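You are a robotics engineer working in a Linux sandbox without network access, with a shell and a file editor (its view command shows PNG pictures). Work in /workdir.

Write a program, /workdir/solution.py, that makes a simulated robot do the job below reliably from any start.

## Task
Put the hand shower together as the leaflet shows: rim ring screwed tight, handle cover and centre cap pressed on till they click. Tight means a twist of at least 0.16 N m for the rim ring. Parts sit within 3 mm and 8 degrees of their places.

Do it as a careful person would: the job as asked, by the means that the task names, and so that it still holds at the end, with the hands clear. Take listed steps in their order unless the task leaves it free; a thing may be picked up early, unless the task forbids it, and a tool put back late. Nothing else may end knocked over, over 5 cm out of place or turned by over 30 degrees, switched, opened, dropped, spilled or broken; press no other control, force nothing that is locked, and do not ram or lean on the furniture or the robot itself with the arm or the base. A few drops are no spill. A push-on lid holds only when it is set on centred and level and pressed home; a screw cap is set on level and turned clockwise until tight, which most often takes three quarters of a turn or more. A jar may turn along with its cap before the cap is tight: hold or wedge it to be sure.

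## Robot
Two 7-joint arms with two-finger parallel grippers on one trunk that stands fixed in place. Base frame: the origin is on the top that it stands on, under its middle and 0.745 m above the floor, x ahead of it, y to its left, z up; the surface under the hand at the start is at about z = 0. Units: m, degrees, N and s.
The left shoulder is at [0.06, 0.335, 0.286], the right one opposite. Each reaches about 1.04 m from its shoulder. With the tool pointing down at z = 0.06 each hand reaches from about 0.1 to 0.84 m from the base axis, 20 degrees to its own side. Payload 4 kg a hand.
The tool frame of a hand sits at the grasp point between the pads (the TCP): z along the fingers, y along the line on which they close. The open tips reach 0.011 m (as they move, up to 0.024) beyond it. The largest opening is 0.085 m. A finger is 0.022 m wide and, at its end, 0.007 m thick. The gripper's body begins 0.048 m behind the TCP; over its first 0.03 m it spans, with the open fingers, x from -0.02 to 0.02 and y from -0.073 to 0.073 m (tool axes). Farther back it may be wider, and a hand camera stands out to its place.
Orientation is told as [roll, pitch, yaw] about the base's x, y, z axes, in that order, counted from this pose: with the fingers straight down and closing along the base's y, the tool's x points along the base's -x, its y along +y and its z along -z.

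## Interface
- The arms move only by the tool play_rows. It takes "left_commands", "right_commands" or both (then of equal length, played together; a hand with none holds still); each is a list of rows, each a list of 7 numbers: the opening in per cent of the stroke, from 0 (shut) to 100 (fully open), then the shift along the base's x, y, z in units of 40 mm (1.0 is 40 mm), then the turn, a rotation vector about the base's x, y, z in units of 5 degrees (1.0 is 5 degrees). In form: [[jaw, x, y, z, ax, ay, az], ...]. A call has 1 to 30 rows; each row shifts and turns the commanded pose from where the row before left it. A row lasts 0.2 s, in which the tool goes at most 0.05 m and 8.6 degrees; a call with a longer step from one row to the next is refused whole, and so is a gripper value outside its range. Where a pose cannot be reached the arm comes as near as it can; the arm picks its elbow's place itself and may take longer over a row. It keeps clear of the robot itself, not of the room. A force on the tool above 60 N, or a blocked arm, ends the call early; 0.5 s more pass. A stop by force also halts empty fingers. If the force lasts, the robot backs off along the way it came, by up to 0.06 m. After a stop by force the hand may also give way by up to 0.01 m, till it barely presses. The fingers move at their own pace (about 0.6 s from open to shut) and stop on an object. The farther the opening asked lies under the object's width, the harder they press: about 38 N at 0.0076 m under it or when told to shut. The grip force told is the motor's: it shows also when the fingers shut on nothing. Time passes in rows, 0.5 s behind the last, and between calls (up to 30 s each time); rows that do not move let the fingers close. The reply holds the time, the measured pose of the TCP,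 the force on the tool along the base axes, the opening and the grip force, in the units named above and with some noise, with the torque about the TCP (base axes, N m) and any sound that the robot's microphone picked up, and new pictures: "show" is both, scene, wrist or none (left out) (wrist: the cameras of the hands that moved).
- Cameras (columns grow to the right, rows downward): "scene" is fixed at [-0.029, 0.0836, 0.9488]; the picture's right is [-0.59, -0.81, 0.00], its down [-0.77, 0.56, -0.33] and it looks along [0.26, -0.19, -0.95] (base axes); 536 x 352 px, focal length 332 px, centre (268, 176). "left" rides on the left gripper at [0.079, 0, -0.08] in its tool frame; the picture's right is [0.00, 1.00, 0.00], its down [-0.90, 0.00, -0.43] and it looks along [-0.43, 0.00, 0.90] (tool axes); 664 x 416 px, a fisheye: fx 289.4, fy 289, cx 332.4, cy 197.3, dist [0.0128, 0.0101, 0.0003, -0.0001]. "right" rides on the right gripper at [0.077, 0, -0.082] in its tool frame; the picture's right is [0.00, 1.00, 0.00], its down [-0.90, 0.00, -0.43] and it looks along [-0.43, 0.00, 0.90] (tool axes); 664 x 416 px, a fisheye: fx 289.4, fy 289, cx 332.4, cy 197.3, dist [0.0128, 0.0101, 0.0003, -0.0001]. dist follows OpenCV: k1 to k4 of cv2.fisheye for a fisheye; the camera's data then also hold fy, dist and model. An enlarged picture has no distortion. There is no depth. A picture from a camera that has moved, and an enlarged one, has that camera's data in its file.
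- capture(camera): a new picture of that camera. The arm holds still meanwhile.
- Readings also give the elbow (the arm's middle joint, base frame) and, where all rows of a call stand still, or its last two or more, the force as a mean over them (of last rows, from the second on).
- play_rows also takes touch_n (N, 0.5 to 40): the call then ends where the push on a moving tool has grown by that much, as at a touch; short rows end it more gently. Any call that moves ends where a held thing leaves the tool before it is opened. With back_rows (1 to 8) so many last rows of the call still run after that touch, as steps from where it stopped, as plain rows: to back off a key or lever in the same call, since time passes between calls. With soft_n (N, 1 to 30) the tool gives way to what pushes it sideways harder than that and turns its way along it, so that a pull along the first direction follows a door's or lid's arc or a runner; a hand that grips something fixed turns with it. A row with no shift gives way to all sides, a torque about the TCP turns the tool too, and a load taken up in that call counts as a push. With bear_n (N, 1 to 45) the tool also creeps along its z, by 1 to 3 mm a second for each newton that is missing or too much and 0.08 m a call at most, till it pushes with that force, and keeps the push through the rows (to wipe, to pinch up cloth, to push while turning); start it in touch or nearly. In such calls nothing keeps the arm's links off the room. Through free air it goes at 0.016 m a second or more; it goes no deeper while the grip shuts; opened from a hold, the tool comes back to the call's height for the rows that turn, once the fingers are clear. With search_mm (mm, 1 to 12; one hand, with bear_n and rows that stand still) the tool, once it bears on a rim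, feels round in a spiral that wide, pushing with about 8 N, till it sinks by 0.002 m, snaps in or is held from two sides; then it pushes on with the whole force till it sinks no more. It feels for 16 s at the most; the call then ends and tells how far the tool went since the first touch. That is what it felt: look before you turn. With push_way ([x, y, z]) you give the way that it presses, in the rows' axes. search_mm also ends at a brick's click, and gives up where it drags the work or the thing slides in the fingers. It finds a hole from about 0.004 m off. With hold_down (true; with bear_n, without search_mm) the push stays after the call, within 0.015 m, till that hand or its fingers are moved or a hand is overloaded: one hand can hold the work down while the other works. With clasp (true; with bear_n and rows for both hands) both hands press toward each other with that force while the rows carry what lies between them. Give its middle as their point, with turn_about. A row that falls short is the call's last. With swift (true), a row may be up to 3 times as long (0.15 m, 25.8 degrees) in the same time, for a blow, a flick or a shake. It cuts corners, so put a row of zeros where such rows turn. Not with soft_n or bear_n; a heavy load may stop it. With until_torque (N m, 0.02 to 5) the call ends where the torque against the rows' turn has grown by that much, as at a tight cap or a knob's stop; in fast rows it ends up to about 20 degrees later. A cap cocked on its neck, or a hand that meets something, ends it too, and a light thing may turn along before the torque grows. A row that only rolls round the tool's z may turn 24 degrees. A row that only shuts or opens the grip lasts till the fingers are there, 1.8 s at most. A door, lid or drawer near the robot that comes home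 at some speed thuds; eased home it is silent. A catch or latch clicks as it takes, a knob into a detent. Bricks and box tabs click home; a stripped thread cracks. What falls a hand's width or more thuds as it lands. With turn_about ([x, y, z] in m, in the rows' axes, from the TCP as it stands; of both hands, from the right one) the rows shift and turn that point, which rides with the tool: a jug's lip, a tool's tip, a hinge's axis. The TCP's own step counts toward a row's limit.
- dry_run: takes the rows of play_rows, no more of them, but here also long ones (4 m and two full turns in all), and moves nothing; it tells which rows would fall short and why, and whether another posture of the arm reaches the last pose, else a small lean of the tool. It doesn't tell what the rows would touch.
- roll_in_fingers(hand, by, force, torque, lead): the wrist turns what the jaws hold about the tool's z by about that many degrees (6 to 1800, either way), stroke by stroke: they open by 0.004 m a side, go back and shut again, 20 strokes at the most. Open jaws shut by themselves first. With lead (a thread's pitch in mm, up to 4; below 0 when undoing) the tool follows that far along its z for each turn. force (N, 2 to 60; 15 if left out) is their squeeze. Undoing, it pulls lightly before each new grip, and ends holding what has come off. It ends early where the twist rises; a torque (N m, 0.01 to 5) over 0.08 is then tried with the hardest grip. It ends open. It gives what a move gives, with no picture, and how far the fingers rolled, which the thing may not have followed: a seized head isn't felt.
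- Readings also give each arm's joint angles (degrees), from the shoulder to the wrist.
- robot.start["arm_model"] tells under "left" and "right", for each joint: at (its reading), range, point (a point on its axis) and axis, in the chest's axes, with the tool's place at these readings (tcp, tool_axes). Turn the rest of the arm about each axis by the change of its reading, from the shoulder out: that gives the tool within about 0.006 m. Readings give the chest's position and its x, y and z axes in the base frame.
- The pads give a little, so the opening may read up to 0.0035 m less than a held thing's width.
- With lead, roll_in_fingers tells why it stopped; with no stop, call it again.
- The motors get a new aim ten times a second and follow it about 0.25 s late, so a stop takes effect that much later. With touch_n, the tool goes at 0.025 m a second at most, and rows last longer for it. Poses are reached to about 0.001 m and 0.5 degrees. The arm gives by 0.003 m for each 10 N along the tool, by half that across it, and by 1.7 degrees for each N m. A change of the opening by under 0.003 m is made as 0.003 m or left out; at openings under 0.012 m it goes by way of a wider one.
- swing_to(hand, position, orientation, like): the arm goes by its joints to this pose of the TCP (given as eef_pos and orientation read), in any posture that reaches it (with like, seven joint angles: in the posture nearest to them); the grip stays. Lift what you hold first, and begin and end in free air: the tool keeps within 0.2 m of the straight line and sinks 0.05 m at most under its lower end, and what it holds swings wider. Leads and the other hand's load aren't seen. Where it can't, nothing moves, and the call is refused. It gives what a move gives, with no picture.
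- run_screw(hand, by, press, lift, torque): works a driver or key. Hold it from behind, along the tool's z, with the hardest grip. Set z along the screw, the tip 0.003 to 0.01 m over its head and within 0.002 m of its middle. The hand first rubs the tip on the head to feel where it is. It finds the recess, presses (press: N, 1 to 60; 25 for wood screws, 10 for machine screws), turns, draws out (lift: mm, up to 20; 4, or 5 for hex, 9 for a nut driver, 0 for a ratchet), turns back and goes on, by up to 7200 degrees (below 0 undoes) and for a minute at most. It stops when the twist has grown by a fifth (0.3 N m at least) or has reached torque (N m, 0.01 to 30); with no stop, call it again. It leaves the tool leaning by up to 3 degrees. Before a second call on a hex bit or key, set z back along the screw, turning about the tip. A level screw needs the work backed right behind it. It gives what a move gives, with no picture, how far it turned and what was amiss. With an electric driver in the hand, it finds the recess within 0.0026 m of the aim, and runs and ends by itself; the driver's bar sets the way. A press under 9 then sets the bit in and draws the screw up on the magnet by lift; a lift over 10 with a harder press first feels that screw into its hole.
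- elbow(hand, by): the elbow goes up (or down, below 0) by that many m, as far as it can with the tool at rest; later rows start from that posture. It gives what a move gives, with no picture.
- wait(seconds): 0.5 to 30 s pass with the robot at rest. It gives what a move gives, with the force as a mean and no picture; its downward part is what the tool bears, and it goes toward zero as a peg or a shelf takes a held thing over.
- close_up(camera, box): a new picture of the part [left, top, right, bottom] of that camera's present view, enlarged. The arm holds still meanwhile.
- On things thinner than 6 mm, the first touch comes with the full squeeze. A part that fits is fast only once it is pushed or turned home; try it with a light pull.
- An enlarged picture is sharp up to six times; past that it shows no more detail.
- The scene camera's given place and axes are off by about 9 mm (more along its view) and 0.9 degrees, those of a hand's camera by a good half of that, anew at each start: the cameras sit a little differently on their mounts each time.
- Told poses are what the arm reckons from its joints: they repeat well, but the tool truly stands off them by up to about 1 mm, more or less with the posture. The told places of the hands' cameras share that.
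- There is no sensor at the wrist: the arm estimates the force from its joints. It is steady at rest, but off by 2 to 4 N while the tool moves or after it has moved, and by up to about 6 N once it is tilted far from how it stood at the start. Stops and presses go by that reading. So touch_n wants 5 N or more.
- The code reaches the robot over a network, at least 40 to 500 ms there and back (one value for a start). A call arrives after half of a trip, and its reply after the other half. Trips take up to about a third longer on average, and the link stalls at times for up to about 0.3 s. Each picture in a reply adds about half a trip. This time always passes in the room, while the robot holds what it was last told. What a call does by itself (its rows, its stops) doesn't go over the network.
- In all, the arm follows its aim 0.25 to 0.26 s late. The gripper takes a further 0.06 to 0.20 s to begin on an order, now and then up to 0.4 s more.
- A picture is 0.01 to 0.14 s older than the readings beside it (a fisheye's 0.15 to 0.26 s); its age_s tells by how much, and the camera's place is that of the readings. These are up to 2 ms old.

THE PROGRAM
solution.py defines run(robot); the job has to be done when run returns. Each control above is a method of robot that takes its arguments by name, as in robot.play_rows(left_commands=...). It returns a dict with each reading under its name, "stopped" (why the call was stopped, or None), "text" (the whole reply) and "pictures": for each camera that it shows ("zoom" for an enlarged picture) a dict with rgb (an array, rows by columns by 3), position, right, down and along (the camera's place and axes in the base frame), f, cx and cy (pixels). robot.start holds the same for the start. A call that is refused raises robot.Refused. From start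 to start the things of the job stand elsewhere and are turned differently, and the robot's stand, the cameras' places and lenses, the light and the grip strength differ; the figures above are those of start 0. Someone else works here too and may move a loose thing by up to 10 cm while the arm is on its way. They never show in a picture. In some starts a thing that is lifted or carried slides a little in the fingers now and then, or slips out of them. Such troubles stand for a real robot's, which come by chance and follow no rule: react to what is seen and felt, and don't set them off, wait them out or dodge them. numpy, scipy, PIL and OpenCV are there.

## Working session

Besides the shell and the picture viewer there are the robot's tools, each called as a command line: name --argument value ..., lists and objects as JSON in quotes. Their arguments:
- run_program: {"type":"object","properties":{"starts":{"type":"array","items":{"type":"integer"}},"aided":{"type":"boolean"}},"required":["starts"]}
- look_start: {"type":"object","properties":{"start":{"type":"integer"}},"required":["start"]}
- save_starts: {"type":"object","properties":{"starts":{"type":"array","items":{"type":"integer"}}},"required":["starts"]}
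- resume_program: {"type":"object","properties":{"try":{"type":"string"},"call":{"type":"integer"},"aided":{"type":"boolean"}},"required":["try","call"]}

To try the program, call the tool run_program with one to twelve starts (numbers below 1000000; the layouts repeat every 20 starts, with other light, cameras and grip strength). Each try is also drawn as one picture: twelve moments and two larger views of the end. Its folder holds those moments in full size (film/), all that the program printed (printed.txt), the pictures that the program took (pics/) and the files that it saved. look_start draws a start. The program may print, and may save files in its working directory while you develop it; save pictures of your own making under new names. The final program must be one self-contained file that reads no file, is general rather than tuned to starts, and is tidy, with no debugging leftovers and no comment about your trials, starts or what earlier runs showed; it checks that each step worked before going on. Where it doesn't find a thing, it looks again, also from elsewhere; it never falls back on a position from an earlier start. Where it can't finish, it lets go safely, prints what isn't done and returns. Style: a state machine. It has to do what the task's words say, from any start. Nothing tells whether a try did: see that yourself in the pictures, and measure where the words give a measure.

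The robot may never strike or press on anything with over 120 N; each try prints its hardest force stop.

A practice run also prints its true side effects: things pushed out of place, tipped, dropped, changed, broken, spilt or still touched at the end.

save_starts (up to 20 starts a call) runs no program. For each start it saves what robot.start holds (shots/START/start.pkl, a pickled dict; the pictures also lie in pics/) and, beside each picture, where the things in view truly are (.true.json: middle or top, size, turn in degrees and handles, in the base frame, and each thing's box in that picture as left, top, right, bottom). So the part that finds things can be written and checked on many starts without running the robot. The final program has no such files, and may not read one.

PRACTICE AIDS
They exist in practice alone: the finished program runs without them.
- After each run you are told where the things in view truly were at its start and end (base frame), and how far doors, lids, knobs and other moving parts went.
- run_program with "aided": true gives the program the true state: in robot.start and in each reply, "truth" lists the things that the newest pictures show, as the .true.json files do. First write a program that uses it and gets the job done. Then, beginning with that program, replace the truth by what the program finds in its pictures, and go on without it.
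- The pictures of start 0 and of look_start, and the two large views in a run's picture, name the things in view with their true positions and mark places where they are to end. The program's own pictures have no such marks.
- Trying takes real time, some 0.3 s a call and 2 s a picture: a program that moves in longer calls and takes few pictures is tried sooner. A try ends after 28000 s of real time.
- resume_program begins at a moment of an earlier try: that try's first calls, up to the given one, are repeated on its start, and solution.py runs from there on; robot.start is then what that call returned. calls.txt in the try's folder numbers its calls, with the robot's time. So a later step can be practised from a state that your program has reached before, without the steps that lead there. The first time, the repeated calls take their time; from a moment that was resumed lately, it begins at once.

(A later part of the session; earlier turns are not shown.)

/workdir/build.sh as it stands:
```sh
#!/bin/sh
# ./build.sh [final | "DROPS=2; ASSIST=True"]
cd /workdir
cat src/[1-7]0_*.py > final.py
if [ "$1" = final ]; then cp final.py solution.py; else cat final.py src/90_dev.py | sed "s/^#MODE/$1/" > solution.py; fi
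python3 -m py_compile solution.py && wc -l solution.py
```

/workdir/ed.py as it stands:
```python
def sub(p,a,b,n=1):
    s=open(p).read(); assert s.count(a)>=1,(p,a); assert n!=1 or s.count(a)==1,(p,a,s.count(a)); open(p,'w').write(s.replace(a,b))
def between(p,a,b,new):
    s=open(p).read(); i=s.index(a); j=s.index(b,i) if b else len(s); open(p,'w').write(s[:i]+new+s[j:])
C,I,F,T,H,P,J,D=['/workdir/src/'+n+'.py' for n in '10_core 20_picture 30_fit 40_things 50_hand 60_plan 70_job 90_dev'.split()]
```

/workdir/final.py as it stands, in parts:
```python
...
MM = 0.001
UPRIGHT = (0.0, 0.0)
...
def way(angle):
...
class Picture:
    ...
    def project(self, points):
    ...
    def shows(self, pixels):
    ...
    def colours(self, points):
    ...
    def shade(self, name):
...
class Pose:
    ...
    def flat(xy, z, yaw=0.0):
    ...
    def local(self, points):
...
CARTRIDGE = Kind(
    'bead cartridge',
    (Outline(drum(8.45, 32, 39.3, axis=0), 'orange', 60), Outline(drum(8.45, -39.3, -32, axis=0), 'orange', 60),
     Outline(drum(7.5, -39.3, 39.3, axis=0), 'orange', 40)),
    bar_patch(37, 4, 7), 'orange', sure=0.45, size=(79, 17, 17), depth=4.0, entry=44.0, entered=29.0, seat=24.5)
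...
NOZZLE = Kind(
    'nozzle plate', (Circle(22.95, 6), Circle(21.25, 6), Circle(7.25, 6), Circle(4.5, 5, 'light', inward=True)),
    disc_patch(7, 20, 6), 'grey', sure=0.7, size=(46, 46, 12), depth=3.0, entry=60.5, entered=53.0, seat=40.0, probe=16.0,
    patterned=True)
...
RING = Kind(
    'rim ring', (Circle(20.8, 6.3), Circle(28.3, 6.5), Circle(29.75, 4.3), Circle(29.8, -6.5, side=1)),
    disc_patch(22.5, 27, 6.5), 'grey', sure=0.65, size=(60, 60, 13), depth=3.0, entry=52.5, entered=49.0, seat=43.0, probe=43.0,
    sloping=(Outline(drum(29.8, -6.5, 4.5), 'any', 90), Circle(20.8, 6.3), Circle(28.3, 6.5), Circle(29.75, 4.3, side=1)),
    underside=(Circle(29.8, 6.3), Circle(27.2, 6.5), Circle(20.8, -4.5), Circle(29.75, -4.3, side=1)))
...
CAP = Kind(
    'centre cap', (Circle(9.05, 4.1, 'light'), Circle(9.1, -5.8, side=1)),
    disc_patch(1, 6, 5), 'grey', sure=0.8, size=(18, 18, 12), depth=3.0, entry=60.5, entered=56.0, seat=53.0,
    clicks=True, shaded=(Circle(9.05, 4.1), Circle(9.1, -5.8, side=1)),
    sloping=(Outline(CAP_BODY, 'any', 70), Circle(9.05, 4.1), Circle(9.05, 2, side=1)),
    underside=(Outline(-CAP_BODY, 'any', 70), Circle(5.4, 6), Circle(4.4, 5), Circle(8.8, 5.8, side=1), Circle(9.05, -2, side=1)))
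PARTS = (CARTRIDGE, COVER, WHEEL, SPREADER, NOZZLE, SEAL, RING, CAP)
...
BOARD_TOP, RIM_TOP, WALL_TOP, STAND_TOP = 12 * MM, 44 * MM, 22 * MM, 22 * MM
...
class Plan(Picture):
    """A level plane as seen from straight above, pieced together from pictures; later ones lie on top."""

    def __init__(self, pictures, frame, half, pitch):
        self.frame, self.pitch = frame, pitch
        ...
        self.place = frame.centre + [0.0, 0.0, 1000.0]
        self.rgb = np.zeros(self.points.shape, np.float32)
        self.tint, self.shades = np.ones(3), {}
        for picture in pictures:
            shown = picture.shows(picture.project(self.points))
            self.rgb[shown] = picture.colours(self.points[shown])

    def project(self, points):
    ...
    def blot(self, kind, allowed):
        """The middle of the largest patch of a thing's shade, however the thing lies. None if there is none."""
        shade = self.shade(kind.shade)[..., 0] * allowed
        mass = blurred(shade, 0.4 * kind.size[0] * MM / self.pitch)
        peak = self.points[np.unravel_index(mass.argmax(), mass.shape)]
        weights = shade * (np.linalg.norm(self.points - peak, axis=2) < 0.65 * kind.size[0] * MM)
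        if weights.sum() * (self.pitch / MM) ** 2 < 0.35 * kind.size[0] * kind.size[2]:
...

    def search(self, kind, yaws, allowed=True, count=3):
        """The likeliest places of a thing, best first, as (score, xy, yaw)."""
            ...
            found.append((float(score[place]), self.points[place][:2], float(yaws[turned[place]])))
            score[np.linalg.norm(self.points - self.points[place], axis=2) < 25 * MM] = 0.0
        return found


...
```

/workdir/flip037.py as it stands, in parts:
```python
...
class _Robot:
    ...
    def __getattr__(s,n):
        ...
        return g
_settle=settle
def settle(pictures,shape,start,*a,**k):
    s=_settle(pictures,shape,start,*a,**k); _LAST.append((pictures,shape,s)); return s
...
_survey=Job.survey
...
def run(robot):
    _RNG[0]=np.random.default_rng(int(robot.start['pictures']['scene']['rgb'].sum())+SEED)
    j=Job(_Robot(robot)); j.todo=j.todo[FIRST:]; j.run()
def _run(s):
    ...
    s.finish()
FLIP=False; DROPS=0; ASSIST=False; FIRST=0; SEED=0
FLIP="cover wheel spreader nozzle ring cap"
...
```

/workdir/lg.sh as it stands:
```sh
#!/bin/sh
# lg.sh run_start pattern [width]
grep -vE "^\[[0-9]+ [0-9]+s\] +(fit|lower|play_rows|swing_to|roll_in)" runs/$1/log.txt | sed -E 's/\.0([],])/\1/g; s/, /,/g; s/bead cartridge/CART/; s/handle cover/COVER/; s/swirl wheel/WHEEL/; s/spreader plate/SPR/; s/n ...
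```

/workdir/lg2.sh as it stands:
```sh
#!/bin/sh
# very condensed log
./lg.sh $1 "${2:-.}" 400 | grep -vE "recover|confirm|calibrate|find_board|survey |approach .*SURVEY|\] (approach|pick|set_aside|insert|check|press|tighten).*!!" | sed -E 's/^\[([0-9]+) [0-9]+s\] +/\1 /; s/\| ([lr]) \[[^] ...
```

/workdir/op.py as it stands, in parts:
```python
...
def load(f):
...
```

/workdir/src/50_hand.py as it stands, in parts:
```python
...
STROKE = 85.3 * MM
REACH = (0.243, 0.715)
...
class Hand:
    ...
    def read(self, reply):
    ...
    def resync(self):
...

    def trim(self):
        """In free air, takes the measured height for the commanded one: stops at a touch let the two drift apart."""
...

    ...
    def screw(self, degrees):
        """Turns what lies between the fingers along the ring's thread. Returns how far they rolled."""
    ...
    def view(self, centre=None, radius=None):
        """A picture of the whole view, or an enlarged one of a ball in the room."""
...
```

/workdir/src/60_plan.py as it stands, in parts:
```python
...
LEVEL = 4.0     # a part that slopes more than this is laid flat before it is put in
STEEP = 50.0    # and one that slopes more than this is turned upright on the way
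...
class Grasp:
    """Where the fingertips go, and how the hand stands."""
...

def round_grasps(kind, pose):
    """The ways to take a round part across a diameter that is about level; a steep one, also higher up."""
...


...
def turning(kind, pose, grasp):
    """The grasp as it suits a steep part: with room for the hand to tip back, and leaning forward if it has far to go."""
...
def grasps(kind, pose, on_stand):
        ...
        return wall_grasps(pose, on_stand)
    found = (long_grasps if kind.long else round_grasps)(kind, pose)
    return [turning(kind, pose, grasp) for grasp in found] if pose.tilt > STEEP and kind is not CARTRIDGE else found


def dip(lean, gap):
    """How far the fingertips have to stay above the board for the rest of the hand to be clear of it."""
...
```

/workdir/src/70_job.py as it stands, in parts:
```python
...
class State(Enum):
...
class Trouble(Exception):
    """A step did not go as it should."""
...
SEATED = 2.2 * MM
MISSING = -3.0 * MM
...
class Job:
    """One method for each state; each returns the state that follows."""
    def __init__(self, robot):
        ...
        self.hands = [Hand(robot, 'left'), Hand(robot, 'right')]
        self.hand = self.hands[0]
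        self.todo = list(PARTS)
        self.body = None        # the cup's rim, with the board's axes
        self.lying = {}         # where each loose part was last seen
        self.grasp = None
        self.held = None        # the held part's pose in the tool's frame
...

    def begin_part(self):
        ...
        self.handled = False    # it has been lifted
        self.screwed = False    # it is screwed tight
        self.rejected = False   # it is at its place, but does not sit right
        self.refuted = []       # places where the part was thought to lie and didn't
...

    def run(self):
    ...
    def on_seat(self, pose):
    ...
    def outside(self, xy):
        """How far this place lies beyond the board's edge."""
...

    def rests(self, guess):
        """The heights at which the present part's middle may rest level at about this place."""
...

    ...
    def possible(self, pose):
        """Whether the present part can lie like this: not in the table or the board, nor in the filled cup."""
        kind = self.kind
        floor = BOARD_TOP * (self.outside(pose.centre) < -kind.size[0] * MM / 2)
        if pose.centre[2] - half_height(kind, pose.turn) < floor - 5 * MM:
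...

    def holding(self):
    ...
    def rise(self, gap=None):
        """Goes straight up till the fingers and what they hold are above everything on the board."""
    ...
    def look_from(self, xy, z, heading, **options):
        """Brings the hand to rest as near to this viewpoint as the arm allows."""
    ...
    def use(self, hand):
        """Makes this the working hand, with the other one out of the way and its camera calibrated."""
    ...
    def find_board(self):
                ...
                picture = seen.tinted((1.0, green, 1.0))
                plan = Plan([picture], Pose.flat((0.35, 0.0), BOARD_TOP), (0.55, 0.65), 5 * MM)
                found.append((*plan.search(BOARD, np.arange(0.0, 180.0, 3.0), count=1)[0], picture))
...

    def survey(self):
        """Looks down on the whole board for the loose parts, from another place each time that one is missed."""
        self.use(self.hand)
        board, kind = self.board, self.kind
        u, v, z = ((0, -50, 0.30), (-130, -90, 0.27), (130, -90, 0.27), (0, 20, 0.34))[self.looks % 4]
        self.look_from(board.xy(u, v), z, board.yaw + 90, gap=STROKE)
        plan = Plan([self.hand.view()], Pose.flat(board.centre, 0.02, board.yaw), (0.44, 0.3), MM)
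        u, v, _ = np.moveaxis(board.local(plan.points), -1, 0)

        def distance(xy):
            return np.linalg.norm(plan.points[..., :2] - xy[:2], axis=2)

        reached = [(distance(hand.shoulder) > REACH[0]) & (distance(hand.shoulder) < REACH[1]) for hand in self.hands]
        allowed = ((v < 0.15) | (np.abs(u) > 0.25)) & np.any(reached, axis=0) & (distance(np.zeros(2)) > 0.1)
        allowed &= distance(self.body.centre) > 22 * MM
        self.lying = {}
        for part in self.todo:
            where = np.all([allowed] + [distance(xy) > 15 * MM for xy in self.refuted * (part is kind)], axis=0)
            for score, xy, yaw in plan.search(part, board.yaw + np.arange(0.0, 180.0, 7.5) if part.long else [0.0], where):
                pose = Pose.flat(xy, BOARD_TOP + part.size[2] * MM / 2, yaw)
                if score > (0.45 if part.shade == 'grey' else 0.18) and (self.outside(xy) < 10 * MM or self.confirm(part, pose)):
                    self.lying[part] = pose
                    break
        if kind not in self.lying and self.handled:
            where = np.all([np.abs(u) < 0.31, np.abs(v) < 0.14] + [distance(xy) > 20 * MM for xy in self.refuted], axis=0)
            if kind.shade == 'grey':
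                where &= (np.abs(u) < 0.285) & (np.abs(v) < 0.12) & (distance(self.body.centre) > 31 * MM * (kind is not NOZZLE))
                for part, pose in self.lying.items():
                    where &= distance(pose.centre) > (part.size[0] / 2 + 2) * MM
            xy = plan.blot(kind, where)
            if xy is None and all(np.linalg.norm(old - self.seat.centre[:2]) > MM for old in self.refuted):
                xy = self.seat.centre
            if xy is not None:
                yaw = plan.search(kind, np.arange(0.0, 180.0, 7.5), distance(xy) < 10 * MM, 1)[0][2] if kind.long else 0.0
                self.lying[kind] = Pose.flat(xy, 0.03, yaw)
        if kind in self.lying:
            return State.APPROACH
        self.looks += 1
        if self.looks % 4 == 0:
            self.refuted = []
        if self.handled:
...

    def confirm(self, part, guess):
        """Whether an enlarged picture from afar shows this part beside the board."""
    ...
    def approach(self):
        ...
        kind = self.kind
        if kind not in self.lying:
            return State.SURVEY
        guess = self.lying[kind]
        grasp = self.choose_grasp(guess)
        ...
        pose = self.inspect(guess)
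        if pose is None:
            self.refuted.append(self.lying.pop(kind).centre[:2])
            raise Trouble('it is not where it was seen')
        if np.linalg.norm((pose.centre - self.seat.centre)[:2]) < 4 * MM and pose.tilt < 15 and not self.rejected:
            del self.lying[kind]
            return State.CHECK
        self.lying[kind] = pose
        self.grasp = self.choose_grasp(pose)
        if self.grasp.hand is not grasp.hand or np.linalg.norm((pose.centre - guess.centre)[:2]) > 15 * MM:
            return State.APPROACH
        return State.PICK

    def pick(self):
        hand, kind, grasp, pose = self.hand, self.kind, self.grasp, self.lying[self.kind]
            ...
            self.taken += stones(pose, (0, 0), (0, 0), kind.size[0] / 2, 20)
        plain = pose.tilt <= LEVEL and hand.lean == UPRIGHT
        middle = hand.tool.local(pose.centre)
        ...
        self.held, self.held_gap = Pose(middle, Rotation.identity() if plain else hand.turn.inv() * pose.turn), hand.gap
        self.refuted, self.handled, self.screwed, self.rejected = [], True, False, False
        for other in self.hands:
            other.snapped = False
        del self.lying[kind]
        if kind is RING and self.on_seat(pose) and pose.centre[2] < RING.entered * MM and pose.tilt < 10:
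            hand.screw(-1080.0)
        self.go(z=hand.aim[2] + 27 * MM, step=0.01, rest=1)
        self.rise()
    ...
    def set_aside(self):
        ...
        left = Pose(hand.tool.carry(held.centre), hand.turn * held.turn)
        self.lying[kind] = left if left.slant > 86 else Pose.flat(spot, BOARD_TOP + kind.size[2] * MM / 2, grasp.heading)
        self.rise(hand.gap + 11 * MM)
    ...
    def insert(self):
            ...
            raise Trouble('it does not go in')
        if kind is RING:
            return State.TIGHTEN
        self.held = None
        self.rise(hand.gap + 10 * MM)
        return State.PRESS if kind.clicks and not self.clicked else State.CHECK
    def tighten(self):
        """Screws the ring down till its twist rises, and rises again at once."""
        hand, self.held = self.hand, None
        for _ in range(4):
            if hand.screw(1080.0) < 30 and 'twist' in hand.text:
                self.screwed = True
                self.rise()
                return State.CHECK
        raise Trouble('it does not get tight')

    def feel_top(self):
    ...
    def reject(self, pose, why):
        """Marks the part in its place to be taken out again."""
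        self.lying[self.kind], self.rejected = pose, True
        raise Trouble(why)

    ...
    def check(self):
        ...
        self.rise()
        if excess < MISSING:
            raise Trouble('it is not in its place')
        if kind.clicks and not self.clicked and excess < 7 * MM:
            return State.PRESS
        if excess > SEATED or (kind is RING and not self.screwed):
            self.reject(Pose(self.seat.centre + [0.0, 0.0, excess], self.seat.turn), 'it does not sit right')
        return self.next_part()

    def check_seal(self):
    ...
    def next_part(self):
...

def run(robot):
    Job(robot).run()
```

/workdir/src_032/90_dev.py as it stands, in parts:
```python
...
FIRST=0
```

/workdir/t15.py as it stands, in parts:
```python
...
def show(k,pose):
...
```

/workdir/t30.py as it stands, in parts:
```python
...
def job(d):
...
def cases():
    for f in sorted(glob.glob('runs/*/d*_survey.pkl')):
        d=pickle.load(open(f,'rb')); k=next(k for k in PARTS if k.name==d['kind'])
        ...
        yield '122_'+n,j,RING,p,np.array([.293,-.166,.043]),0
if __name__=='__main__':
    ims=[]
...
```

View /workdir/v/c.png

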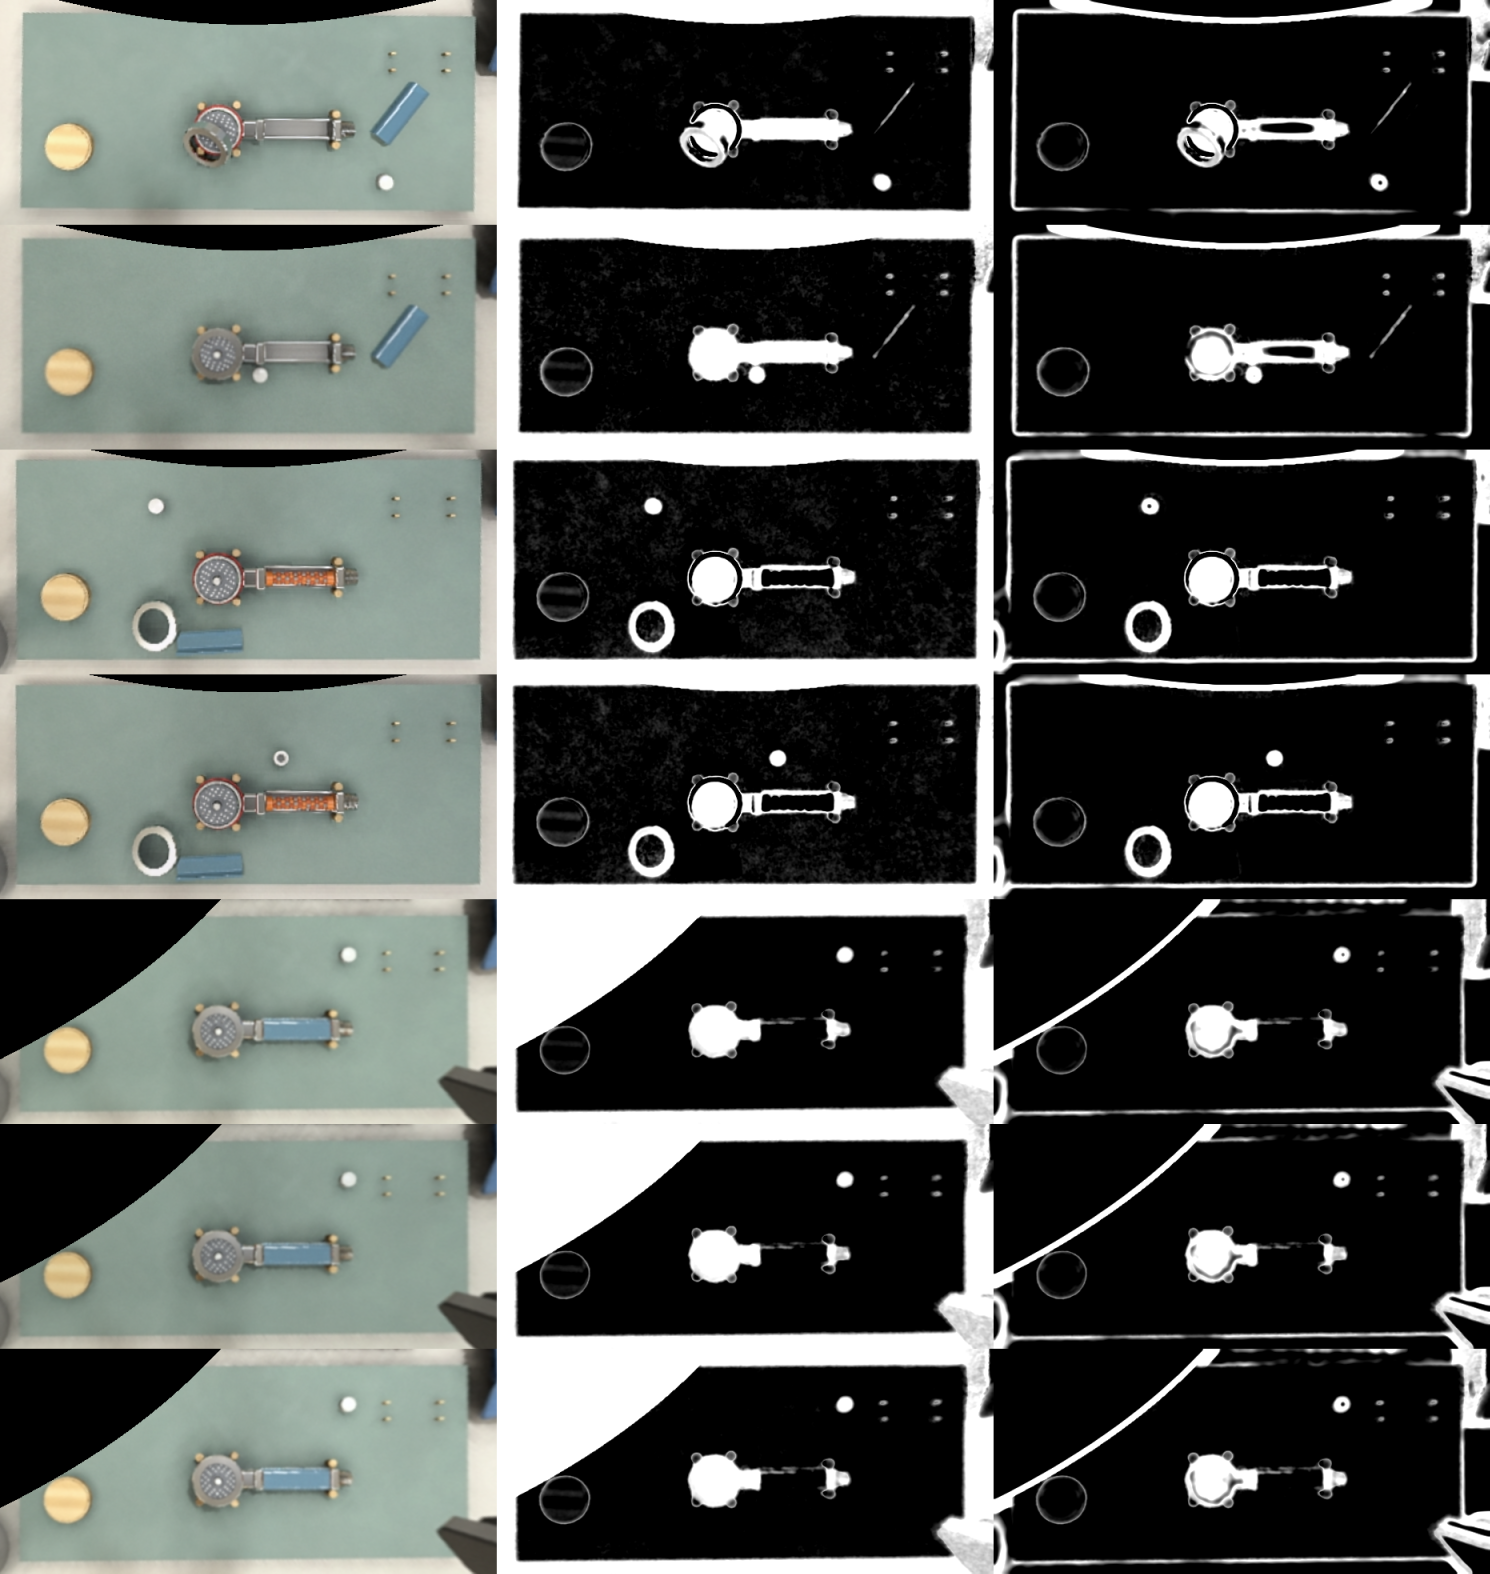

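```bash
cd /workdir && python3 - <<'EOF'
from ed import *
sub(T,'''    """A level plane as seen from straight above, pieced together from pictures; later ones lie on top."""

    def __init__(self, pictures, frame, half, pitch):''','''    """A level plane in a picture, as seen from straight above."""

    def __init__(self, picture, frame, half, pitch):''')
sub(T,'''        self.rgb = np.zeros(self.points.shape, np.float32)
        self.tint, self.shades = np.ones(3), {}
        for picture in pictures:
            shown = picture.shows(picture.project(self.points))
            self.rgb[shown] = picture.colours(self.points[shown])
''','''        self.shown = picture.shows(picture.project(self.points))
        self.rgb = (picture.colours(self.points) * self.shown[..., None]).astype(np.float32)
        self.tint, self.shades = np.ones(3), {}

    def distance(self, xy):
        return np.linalg.norm(self.points[..., :2] - xy[:2], axis=2)
''')
sub(T,"shade = self.shade(kind.shade)[..., 0] * allowed","shade = self.shade(kind.shade)[..., 0] * (allowed & self.shown)")
sub(T,"(np.linalg.norm(self.points - peak, axis=2) < 0.65","(self.distance(peak) < 0.65")
sub(T,"score[np.linalg.norm(self.points - self.points[place], axis=2) < 25 * MM]","score[self.distance(self.points[place]) < 25 * MM]")
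sub(J,"plan = Plan([picture], Pose.flat((0.35","plan = Plan(picture, Pose.flat((0.35")
between(J,"    def survey(self):","    def confirm(self",'''    def survey(self):
        """Looks down on the whole board for the loose parts, from another place each time that one is missed."""
        self.use(self.hand)
        board, kind = self.board, self.kind
        u, v, z = ((0, -50, 0.30), (-130, -90, 0.27), (130, -90, 0.27), (0, 20, 0.34))[self.looks % 4]
        self.look_from(board.xy(u, v), z, board.yaw + 90, gap=STROKE)
        plan = Plan(self.hand.view(), Pose.flat(board.centre, 0.02, board.yaw), (0.44, 0.3), MM)
        self.find_lying(plan)
        if kind not in self.lying and self.handled:
            self.find_fallen(plan)
        if kind in self.lying:
            return State.APPROACH
        self.looks += 1
        if self.looks % 4 == 0:
            self.refuted = []
        if self.handled:
            return State.CHECK
        raise Trouble('it is not in view')

    def find_lying(self, plan):
        """Notes the parts that lie about level on the board or beside it."""
        u, v, _ = np.moveaxis(self.board.local(plan.points), -1, 0)
        reached = [(span > REACH[0]) & (span < REACH[1]) for span in (plan.distance(hand.shoulder) for hand in self.hands)]
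        allowed = ((v < 0.15) | (np.abs(u) > 0.25)) & np.any(reached, axis=0) & (plan.distance(np.zeros(2)) > 0.1)
        allowed &= plan.distance(self.body.centre) > 22 * MM
        self.lying = {}
        for part in self.todo:
            where = np.all([allowed] + [plan.distance(xy) > 15 * MM for xy in self.refuted * (part is self.kind)], axis=0)
            for score, xy, yaw in plan.search(part, self.body.yaw + np.arange(0.0, 180.0, 7.5) if part.long else [0.0], where):
                pose = Pose.flat(xy, BOARD_TOP + part.size[2] * MM / 2, yaw)
                if score > (0.45 if part.shade == 'grey' else 0.18) and (self.outside(xy) < 10 * MM or self.confirm(part, pose)):
                    self.lying[part] = pose
                    break

    def find_fallen(self, plan):
        """Notes where the present part may have fallen: at a patch of its shade, or on its seat, where it would not show."""
        kind, seat = self.kind, self.seat.centre[:2]
        u, v, _ = np.moveaxis(self.board.local(plan.points), -1, 0)
        where = np.all([np.abs(u) < 0.31, np.abs(v) < 0.14] + [plan.distance(xy) > 20 * MM for xy in self.refuted], axis=0)
        if kind.shade == 'grey':
            where &= (np.abs(u) < 0.285) & (np.abs(v) < 0.12)
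            u, v, _ = np.moveaxis(self.body.local(plan.points), -1, 0)
            if len(self.refuted) < 2:
                where &= (np.hypot(u, v) > 31 * MM * (kind is not NOZZLE)) & ((np.abs(u - 0.1) > 0.072) | (np.abs(v) > 17 * MM))
            for part, pose in self.lying.items():
                where &= plan.distance(pose.centre) > (part.size[0] / 2 + 2) * MM
        xy = plan.blot(kind, where)
        if (xy is None or self.refuted) and all(np.linalg.norm(old - seat) > MM for old in self.refuted):
            xy = seat
        if xy is not None:
            yaw = plan.search(kind, np.arange(0.0, 180.0, 7.5), plan.distance(xy) < 10 * MM, 1)[0][2] if kind.long else 0.0
            self.lying[kind] = Pose.flat(xy, 0.03, yaw)

''')
EOF
cat > t31.py <<'EOF'
"how many guesses till the survey names the true place"
from t30 import *
from multiprocessing import Pool
class H:
    def __init__(s,y): s.shoulder=np.array([.06,y])
def one(f):
    d=pickle.load(open(f,'rb')); k=next(k for k in PARTS if k.name==d['kind']); j=job(d); j.todo=[k]+[q for q in j.todo if q is not k]
    t=d['truth'][k.name]; c=np.array(t['centre']); j.hands=[H(.335),H(-.335)]; j.refuted=[]; j.handled=True
    if j.outside(c)>.02 or c[2]<0 or c[2]>.07: return
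    j.confirm=lambda part,pose: np.linalg.norm((pose.centre-np.array(d['truth'].get(part.name,dict(centre=[9,9,9]))['centre']))[:2])<.015
    plan=Plan(pic(d['pics'][0]),Pose.flat(j.board.centre,.02,j.board.yaw),(.44,.3),MM); tr=[]
    for n in range(6):
        j.find_lying(plan); how='s'
        if k not in j.lying: j.find_fallen(plan); how='b'
        if k not in j.lying: tr.append('none'); break
        g=j.lying[k].centre; e=np.linalg.norm((g-c)[:2]); tr.append(f"{how}{mm(j.body.local(g)[:2],0)}e{e*1000:.0f}")
        if e<.02: return k.name,n,f,tr,mm(j.body.local(c)[:2],0),t['tilt']
        j.refuted.append(g[:2])
    return k.name,9,f,tr,mm(j.body.local(c)[:2],0),t['tilt']
if __name__=='__main__':
    R=[r for r in Pool(2).map(one,sorted(glob.glob('runs/*/d*_survey.pkl')),1) if r]
    for k in PARTS:
        v=[r for r in R if r[0]==k.name]; print(k.name,np.bincount([r[1] for r in v]))
        for r in v:
            if r[1]: print('    ',r[2][5:21],r[4],r[5],' '.join(r[3]).replace('.0','').replace(', ',','))
EOF
time python3 t31.py
```

```text
bead cartridge [6 0 0 0 0 0 0 0 0 2]
     033_start53/d006 [-75.0, 155.0] 113 b[-189,-23]e211 b[96,-0]e231 b[-189,-23]e211 b[-189,-23]e211 b[-189,-23]e211 b[-189,-23]e211
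     033_start56/d006 [-101.0, 154.0] 17 b[-189,-25]e200 b[96,0]e250 b[-189,-25]e200 b[-189,-25]e200 b[-189,-25]e200 b[-189,-25]e200
handle cover [21]
swirl wheel [19]
spreader plate [19]
nozzle plate [22  0  0  0  1  1]
     037_start63/d098 [126.0, -71.0] 90 b[-2,0]e147 b[0,0]e145 b[116,1]e73 b[51,1]e104 b[130,-76]e6
     037_start63/d102 [126.0, -71.0] 90 b[-2,1]e147 b[0,0]e145 b[91,2]e81 b[40,1]e113 b[136,1]e73 b[130,-77]e7
rim seal [9 0 4 2 1]
     033_start43/d078 [-8.0, -41.0] 37 b[101,1]e117 b[0,0]e42 b[-10,-40]e2
     033_start43/d097 [-85.0, -34.0] 26 b[98,2]e187 b[0,0]e92 b[-88,-32]e3
     033_start43/d119 [-96.0, 48.0] 23 b[96,1]e198 b[0,0]e107 b[-99,51]e4
     033_start46/d063 [-45.0, 9.0] 37 b[105,1]e149 b[0,0]e45 b[-44,8]e1
     033_start47/d054 [-43.0, 25.0] 39 b[103,1]e148 b[0,0]e49 b[69,1]e114 b[-43,22]e2
     033_start50/d049 [-242.0, -37.0] 15 b[97,3]e341 b[0,0]e245 b[129,2]e373 b[64,3]e309 b[-231,-36]e10
     033_start52/d056 [128.0, 122.0] 14 b[-31,-53]e236 b[0,0]e177 b[-54,-32]e238 b[139,113]e14
rim ring [30  0  0  0  1  1]
     033_start52/d074 [-28.0, -0.0] 45 b[271,-66]e306 b[0,0]e28 b[110,-5]e138 b[59,-1]e86 b[-21,-10]e12
     033_start52/d086 [-21.0, -12.0] 47 b[268,-68]e294 b[0,0]e24 b[112,-5]e133 b[61,-1]e83 b[150,-7]e171 b[-12,-18]e10
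centre cap [16 12  2  0  0  0  0  0  0  1]
     033_start46/d100 [-263.0, -112.0] 85 s[-196,151]e271 s[45,4]e329 s[281,153]e605 b[0,0]e286 b[-18,-22]e261 b[153,0]e431
     036_start69/d044 [-1.0, -1.0] 0 b[-20,-28]e33 b[0,0]e1
     036_start69/d050 [-1.0, -1.0] 0 b[-21,-27]e34 b[0,0]e1
     036_start69/d056 [-1.0, -1.0] 0 b[-20,-28]e33 b[0,0]e1
     036_start69/d062 [-1.0, -1.0] 0 b[-19,-29]e34 b[0,0]e1
     036_start69/d068 [-1.0, -1.0] 0 b[-20,-28]e34 b[0,0]e1
     036_start69/d074 [-1.0, -1.0] 0 b[-20,-28]e34 b[0,0]e1
     036_start69/d081 [-1.0, -1.0] 0 b[-21,-27]e34 b[0,0]e1
     036_start69/d088 [-1.0, -1.0] 0 s[245,152]e289 s[-164,150]e222 b[0,0]e1
     036_start69/d094 [-1.0, -1.0] 0 b[-20,-28]e34 b[0,0]e1
     036_start69/d100 [-1.0, -1.0] 0 s[150,-1]e151 b[0,0]e1
     036_start69/d107 [-1.0, -1.0] 0 s[161,-3]e162 s[245,152]e289 b[0,0]e1
     036_start69/d114 [-1.0, -1.0] 0 b[-20,-28]e33 b[0,0]e1
     036_start69/d120 [-1.0, -1.0] 0 b[-21,-27]e33 b[0,0]e1
     036_start69/d126 [-1.0, -1.0] 0 b[-21,-27]e34 b[0,0]e1
real	3m54.936s
user	7m33.403s
sys	0m8.872s
```

```bash
cd /workdir && python3 - <<'EOF'
from ed import *
between(J,"    def find_lying(self","    def confirm(self",'''    def find_lying(self, plan):
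        """Notes the parts that lie about level on the board or beside it."""
        u, v, _ = np.moveaxis(self.board.local(plan.points), -1, 0)
        reached = [(span > REACH[0]) & (span < REACH[1]) for span in (plan.distance(hand.shoulder) for hand in self.hands)]
        allowed = ((v < 0.15) | (np.abs(u) > 0.25)) & np.any(reached, axis=0) & (plan.distance(np.zeros(2)) > 0.1)
        self.lying = {}
        for part in self.todo:
            where = allowed & (part.long | (self.beside_body(plan.points) > -9 * MM))
            where = np.all([where] + [plan.distance(xy) > 15 * MM for xy in self.refuted * (part is self.kind)], axis=0)
            for score, xy, yaw in plan.search(part, self.body.yaw + np.arange(0.0, 180.0, 7.5) if part.long else [0.0], where):
                pose = Pose.flat(xy, BOARD_TOP + part.size[2] * MM / 2, yaw)
                on_board = self.outside(xy) < 10 * MM * (part is not CAP)
                if score > (0.45 if part.shade == 'grey' else 0.18) and (on_board or self.confirm(part, pose)):
                    self.lying[part] = pose
                    break

    def find_fallen(self, plan):
        """Notes where the present part may have fallen: at a patch of its shade, or on its seat, where it would not show."""
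        kind, seat = self.kind, self.seat.centre[:2]
        u, v, _ = np.abs(np.moveaxis(self.board.local(plan.points), -1, 0))
        masks = [u < 0.31, v < 0.147] + [plan.distance(xy) > 20 * MM for xy in self.refuted]
        masks += [plan.distance(pose.centre) > (part.size[0] / 2 + 2) * MM for part, pose in self.lying.items()
                  if part.shade == kind.shade]
        if kind.shade == 'grey':
            masks += [u < 0.285, v < 0.12, (self.beside_body(plan.points) > 0) | (len(self.refuted) > 3)]
        xy = plan.blot(kind, np.all(masks, axis=0))
        if (xy is None or self.refuted) and all(np.linalg.norm(old - seat) > MM for old in self.refuted):
            xy = seat
        if xy is not None:
            yaw = plan.search(kind, np.arange(0.0, 180.0, 7.5), plan.distance(xy) < 10 * MM, 1)[0][2] if kind.long else 0.0
            self.lying[kind] = Pose.flat(xy, 0.03, yaw)

''')
sub(J,'''    def rests(self, guess):''','''    def beside_body(self, points):
        """How far these places lie beyond the body's outline."""
        u, v, _ = np.moveaxis(self.body.local(points), -1, 0)
        return np.minimum(np.hypot(u, v) - 31 * MM, np.maximum(np.abs(u - 0.1) - 0.072, np.abs(v) - 17 * MM))

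    def rests(self, guess):''')
# recovery after a call that was broken off
sub(H,'''    def trim(self):''','''    def refresh(self):
        """Reads the arm anew, as it may have moved in a call that failed."""
        self.read(self.robot.wait(seconds=0.5))
        self.resync()

    def trim(self):''')
sub(J,'''        hand = self.hand
        if not self.holding():
            self.held = None
''','''        hand = self.hand
        hand.refresh()
        if not self.holding():
            self.held = None
''')
sub(J,'''        self.screwed = False    # it is screwed tight
''','''        self.placed = False     # it has been let into its place
        self.screwed = False    # it is screwed tight
''')
sub(J,'''        if kind not in self.lying:
            return State.SURVEY
        guess''','''        if kind not in self.lying:
            return State.CHECK if self.placed else State.SURVEY
        guess''')
sub(J,'''            self.refuted.append(self.lying.pop(kind).centre[:2])
''','''            self.refuted.append(self.lying.pop(kind).centre[:2])
            self.looks += len(self.refuted) > 1
''')
sub(J,'''        if np.linalg.norm((pose.centre - self.seat.centre)[:2]) < 4 * MM and pose.tilt < 15 and not self.rejected:
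''','''        in_place = np.linalg.norm((pose.centre - self.seat.centre)[:2]) < 4 * MM and pose.tilt < 15
        if in_place and not self.rejected and kind is not RING:
''')
sub(J,'''        self.refuted, self.handled, self.screwed, self.rejected = [], True, False, False
        for other in self.hands:
            other.snapped = False
        del self.lying[kind]
        if kind is RING and self.on_seat(pose) and pose.centre[2] < RING.entered * MM and pose.tilt < 10:
            hand.screw(-1080.0)
''','''        del self.lying[kind]
        if kind is RING and self.on_seat(pose) and pose.centre[2] < RING.entered * MM and pose.tilt < 10:
            if not self.rejected:
                return State.TIGHTEN
            hand.screw(-1080.0)
        self.refuted, self.handled, self.placed, self.screwed, self.rejected = [], True, False, False, False
        for other in self.hands:
            other.snapped = False
''')
sub(J,'''        if kind is RING:
            return State.TIGHTEN
        self.held = None
''','''        if kind is RING:
            return State.TIGHTEN
        self.held, self.placed = None, True
''')
sub(J,'''        hand, self.held = self.hand, None
        for _ in range(4):
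            if hand.screw(1080.0) < 30 and 'twist' in hand.text:
                self.screwed = True
                self.rise()
                return State.CHECK
        raise Trouble('it does not get tight')
''','''        hand, self.held, self.placed = self.hand, None, True
        for _ in range(7):
            if hand.screw(420.0) < 30 and 'twist' in hand.text:
                self.screwed = True
                self.rise()
                return State.CHECK
        self.reject(self.seat, 'it does not get tight')
''')
sub(J,'''        self.lying[self.kind], self.rejected = pose, True
''','''        self.lying[self.kind], self.placed, self.rejected = pose, False, True
''')
sub(J,'''        if excess < MISSING:
            raise Trouble('it is not in its place')
        if kind.clicks and not self.clicked and excess < 7 * MM:
            return State.PRESS
        if excess > SEATED or (kind is RING and not self.screwed):
            self.reject(Pose(self.seat.centre + [0.0, 0.0, excess], self.seat.turn), 'it does not sit right')
        return self.next_part()
''','''        self.placed = excess > MISSING
        if not self.placed:
            raise Trouble('it is not in its place')
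        if kind.clicks and not self.clicked and excess < 7 * MM:
            return State.PRESS
        pose = Pose(self.seat.centre + [0.0, 0.0, excess], self.seat.turn)
        if kind is RING and not self.screwed and excess < 7 * MM:
            self.lying[kind], self.placed = pose, False
            return State.APPROACH
        if excess > SEATED:
            self.reject(pose, 'it does not sit right')
        return self.next_part()
''')
sub(J,'''        if pose is None:
            raise Trouble('it is not in its place')
''','''        self.placed = pose is not None
        if not self.placed:
            raise Trouble('it is not in its place')
''')
EOF
./build.sh; grep -h "slipped" runs/03[2469]*/log.txt runs/039*/printed.txt | grep -E "TROUBLE|^[a-z]" | sed -E 's/^\[[^]]*\] TROUBLE //; s/://' | sort | uniq -c; grep -l "DROP" runs/*/log.txt | tr '\n' ' '
```

```text
1867 solution.py
      1 handle cover it slipped out of the fingers
      1 nozzle plate it slipped out of the fingers
      3 rim seal it slipped out of the fingers
      1 spreader plate it slipped out of the fingers
      2 swirl wheel it slipped out of the fingers
runs/033_start40/log.txt runs/033_start42/log.txt runs/033_start43/log.txt runs/033_start46/log.txt runs/033_start47/log.txt runs/033_start48/log.txt runs/033_start49/log.txt runs/033_start50/log.txt runs/033_start52/log.txt runs/033_start53/log.txt runs/033_start56/log.txt 
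```

```bash
cd /workdir && python3 - <<'EOF'
from ed import *
sub(J,'''        xy = plan.blot(kind, np.all(masks, axis=0))
        if (xy is None or self.refuted) and all(np.linalg.norm(old - seat) > MM for old in self.refuted):
            xy = seat
        if xy is not None:
''','''        xy = plan.blot(kind, np.all(masks, axis=0))
        if (xy is None or self.refuted) and all(np.linalg.norm(old - self.seat.centre[:2]) > MM for old in self.refuted):
            self.lying[kind] = self.seat
        elif xy is not None:
''')
sub(J,"        kind, seat = self.kind, self.seat.centre[:2]\n        u, v, _ = np.abs","        kind = self.kind\n        u, v, _ = np.abs")
sub(J,"        if kind not in self.lying and self.handled:\n            self.find_fallen","        if kind not in self.lying and (self.handled or self.troubles):\n            self.find_fallen")
sub(J,"Pose.flat(spot, BOARD_TOP + kind.size[2] * MM / 2, grasp.heading)","Pose.flat(spot, BOARD_TOP + kind.size[2] * MM / 2, left.yaw)")
sub(J,"plain = pose.tilt <= LEVEL and hand.lean == UPRIGHT","plain = pose.tilt <= LEVEL and hand.lean == UPRIGHT and grasp.width < 70 * MM")
sub(P,'''def round_grasps(kind, pose):''','''def end_grasps(pose):
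    """The ways to take the cartridge by its flat ends, for where it has rolled up against something."""
    return [Grasp(pose.centre[:2] + shift * MM * way(pose.yaw + 90), pose.yaw + turn, pose.centre[2] + higher * MM,
                  CARTRIDGE.size[0] * MM, 20 + higher + abs(shift) / 2)
            for turn, shift, higher in product((90, -90), (-4, 0, 4), (-4, 4))]


def round_grasps(kind, pose):''')
sub(P,'''    found = (long_grasps if kind.long else round_grasps)(kind, pose)
    return [turning(kind, pose, grasp) for grasp in found] if pose.tilt > STEEP and kind is not CARTRIDGE else found
''','''    found = (long_grasps if kind.long else round_grasps)(kind, pose)
    if kind is CARTRIDGE:
        return found + end_grasps(pose) * (pose.tilt <= LEVEL)
    return [turning(kind, pose, grasp) for grasp in found] if pose.tilt > STEEP else found
''')
sub(D,"j=Job(_Robot(robot)); j.todo=j.todo[FIRST:]; j.run()","j=Job(_Robot(robot)); j.todo=j.todo[FIRST:LAST]; j.handled=HANDLED; j.run()")
sub(D,"FIRST=0; SEED=0","FIRST=0; SEED=0; LAST=8; HANDLED=False")
EOF
./lg2.sh 033_start53 . | head -14; ./lg2.sh 033_start56 . | head -12;  ./build.sh "LAST=1; HANDLED=True; Job.cup_shape=OPEN_CUP"
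```

```text
19 app CART >PICK l hd-150 g 85.3 grasp left hd 208 tips 16.5 cost 1.0 TRUE [350,-283,21] t11
26 pick CART >ALIGN l hd-152 g 16.8 held [0.2,-0,-19.9] t0.0 TRUE [349,-283,84] t12
30 DROP CART at body [5,12]
30 !! CART it slipped out of the fingers
34 SURVEY d006 CART WRONG got [217,163] true [395,49,9] t113
36 d007 CART ok v1 got [395,48.6,8.5] 0 true [395,49,9] 113 body [-75,155]
36 app CART >PICK l hd-90 g 85.3 grasp left hd -90 tips 4.5 cost 269.5 TRUE [395,49,9] t113
40 !! CART the fingers met something on their way down
44 d009 CART ok v1 got [395.2,48.5,8.5] 0 true [395,49,9] 113 body [-75,155]
44 app CART >PICK l hd-90 g 85.3 grasp left hd -90 tips 4.5 cost 274.1 TRUE [395,49,9] t113
51 !! CART the fingers met something on their way down
55 d011 CART ok v1 got [395,48.7,8.5] 0 true [395,49,9] 113 body [-75,155]
55 app CART >PICK l hd-90 g 85.3 grasp left hd -90 tips 4.5 cost 283.9 TRUE [395,49,9] t113
59 !! CART the fingers met something on their way down
19 app CART >PICK l hd-90 g 85.1 grasp left hd -89 tips 16.5 cost 0.1 TRUE [325,-275,21] t3
29 pick CART >ALIGN l hd-89 g 17.1 held [0,-0,-21.8] t0.0 TRUE [325,-275,84] t3
33 DROP CART at body [-138,8]
33 !! CART it slipped out of the fingers
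37 SURVEY d006 CART WRONG got [214,164] true [394,77,8] t17
39 d007 CART ok v1 got [394.1,76.6,8.5] 0 true [394,77,8] 17 body [-101,154]
39 app CART >PICK l hd-91 g 85.1 grasp left hd -90 tips 4.5 cost 268.6 TRUE [394,77,8] t17
46 !! CART the fingers met something on their way down
50 d009 CART ok v1 got [394,76.9,8.5] 0 true [394,77,8] 17 body [-101,154]
50 app CART >PICK l hd-89 g 85.1 grasp left hd -90 tips 4.5 cost 273.4 TRUE [394,77,8] t17
57 !! CART the fingers met something on their way down
61 d011 CART ok v1 got [394.1,76.6,8.5] 0 true [394,77,8] 17 body [-101,154]
1876 solution.py
```

resume_program --try "033_start53" --call 33 --aided true

```text
start 53: the program crashed; ended at 79 s after 0 calls; force stops 0; side effects: none; picture: runs/040_start53/film.png
truly, at the start (base frame, m): bead cartridge middle [0.35, -0.283, 0.021], turned -152.0 degrees; swirl wheel middle [0.358, 0.177, 0.016], turned -25.0 degrees; spreader plate middle [0.161, -0.07, 0.016], turned 163.0 degrees; nozzle plate middle [0.33, -0.089, 0.018], turned 159.0 degrees; rim seal middle [0.215, 0.165, 0.022], turned -90.0 degrees; handle cover middle [0.16, 0.062, 0.019], turned 35.0 degrees; rim ring middle [0.33, -0.165, 0.019], turned -90.0 degrees; centre cap middle [0.183, -0.292, 0.018], turned -73.0 degrees; hand shower leaflet middle [0.51, -0.06, 0.133], turned -90.0 degrees; blue pyjama top middle [0.464, -0.46, 0.039], its own corners (two of the hem, then the upper outer ends) [[0.32, -0.581, 0.002], [0.608, -0.58, 0.002], [0.534, -0.481, 0.047], [0.396, -0.476, 0.047]], the middle of its top edge [0.465, -0.56, 0.047], 43% lying open; folded pyjama top middle [0.464, -0.472, 0.01], turned -91.0 degrees; shower body middle [0.24, -0.092, 0.033],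 turned -90.0 degrees; hand shower board middle [0.26, -0.06, 0.015], turned -90.0 degrees
truly, at the end (base frame, m): bead cartridge middle [0.395, 0.049, 0.009], turned -90.0 degrees; swirl wheel middle [0.358, 0.177, 0.016], turned -25.0 degrees; spreader plate middle [0.161, -0.07, 0.016], turned 163.0 degrees; nozzle plate middle [0.33, -0.089, 0.018], turned 159.0 degrees; rim seal middle [0.215, 0.165, 0.022], turned -90.0 degrees; handle cover middle [0.16, 0.062, 0.019], turned 35.0 degrees; rim ring middle [0.33, -0.165, 0.019], turned -90.0 degrees; centre cap middle [0.183, -0.292, 0.018], turned -73.0 degrees; shower body middle [0.24, -0.092, 0.033], turned -90.0 degrees; hand shower board middle [0.26, -0.06, 0.015], turned -90.0 degrees; hand shower leaflet middle [0.51, -0.06, 0.133], turned -90.0 degrees; blue pyjama top middle [0.464, -0.46, 0.039], its own corners (two of the hem, then the upper outer ends) [[0.32, -0.581, 0.002], [0.608, -0.58, 0.002], [0.534, -0.481, 0.047], [0.396, -0.476, 0.047]], the middle of its top edge [0.465, -0.56, 0.047], 43% lying open; folded pyjama top middle [0.464, -0.472, 0.01], turned -91.0 degrees
Traceback (most recent call last):
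  File "solution.py", line 1830, in run
    _RNG[0]=np.random.default_rng(int(robot.start['pictures']['scene']['rgb'].sum())+SEED)
                                      ~~~~~~~~~~~~~~~~~~~~~~~^^^^^^^^^
KeyError: 'scene'
```

```bash
cd /workdir; r=$(ls runs | tail -1); ./lg.sh $r . 220 | head -40; grep " lower" runs/$r/log.txt | cut -c1-150
```

```text
(no output)
```

```bash
cd /workdir && python3 - <<'EOF'
from ed import *
sub(D,"def run(robot):\n","""def run(robot):
    if 'scene' not in (robot.start.get('pictures') or {}):
        st=dict(robot.wait(seconds=.5)); st['pictures']={c:robot.capture(camera=c)['pictures'][c] for c in('left','right','scene')}; robot=_Robot(robot); robot.start=st; robot.__class__=_Plain
""")
sub(D,"_settle=settle\n","class _Plain(_Robot):\n    def __getattr__(s,n): return getattr(s._r,n)\n_settle=settle\n")
EOF
./build.sh "LAST=1; HANDLED=True; Job.cup_shape=OPEN_CUP"
```

```text
1880 solution.py
```

resume_program --try "033_start53" --call 33 --aided true

```text
start 53: the program ran to its end; ended at 307 s after 115 calls; force stops 0; side effects: none; picture: runs/041_start53/film.png
truly, at the start (base frame, m): bead cartridge middle [0.35, -0.283, 0.021], turned -152.0 degrees; swirl wheel middle [0.358, 0.177, 0.016], turned -25.0 degrees; spreader plate middle [0.161, -0.07, 0.016], turned 163.0 degrees; nozzle plate middle [0.33, -0.089, 0.018], turned 159.0 degrees; rim seal middle [0.215, 0.165, 0.022], turned -90.0 degrees; handle cover middle [0.16, 0.062, 0.019], turned 35.0 degrees; rim ring middle [0.33, -0.165, 0.019], turned -90.0 degrees; centre cap middle [0.183, -0.292, 0.018], turned -73.0 degrees; hand shower leaflet middle [0.51, -0.06, 0.133], turned -90.0 degrees; blue pyjama top middle [0.464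, -0.46, 0.039], its own corners (two of the hem, then the upper outer ends) [[0.32, -0.581, 0.002], [0.608, -0.58, 0.002], [0.534, -0.481, 0.047], [0.396, -0.476, 0.047]], the middle of its top edge [0.465, -0.56, 0.047], 43% lying open; folded pyjama top middle [0.464, -0.472, 0.01], turned -91.0 degrees; shower body middle [0.24, -0.092, 0.033], turned -90.0 degrees; hand shower board middle [0.26, -0.06, 0.015], turned -90.0 degrees
truly, at the end (base frame, m): bead cartridge middle [0.241, -0.122, 0.024], turned 89.0 degrees; swirl wheel middle [0.358, 0.177, 0.016], turned -25.0 degrees; spreader plate middle [0.161, -0.07, 0.016], turned 163.0 degrees; nozzle plate middle [0.33, -0.089, 0.018], turned 159.0 degrees; rim seal middle [0.215, 0.165, 0.022], turned -90.0 degrees; handle cover middle [0.16, 0.062, 0.019], turned 35.0 degrees; rim ring middle [0.33, -0.165, 0.019], turned -90.0 degrees; centre cap middle [0.183, -0.292, 0.018], turned -73.0 degrees; blue pyjama top middle [0.464, -0.46, 0.039], its own corners (two of the hem, then the upper outer ends) [[0.32, -0.581, 0.002], [0.608, -0.58, 0.002], [0.534, -0.481, 0.047], [0.396, -0.476, 0.047]], the middle of its top edge [0.465, -0.56, 0.047], 43% lying open; folded pyjama top middle [0.464, -0.472, 0.01], turned -91.0 degrees
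bead cartridge: it is not where it was seen
bead cartridge: it is not where it was seen
bead cartridge: it is not where it was seen
bead cartridge: it is not where it was seen
The hand shower is assembled.
```

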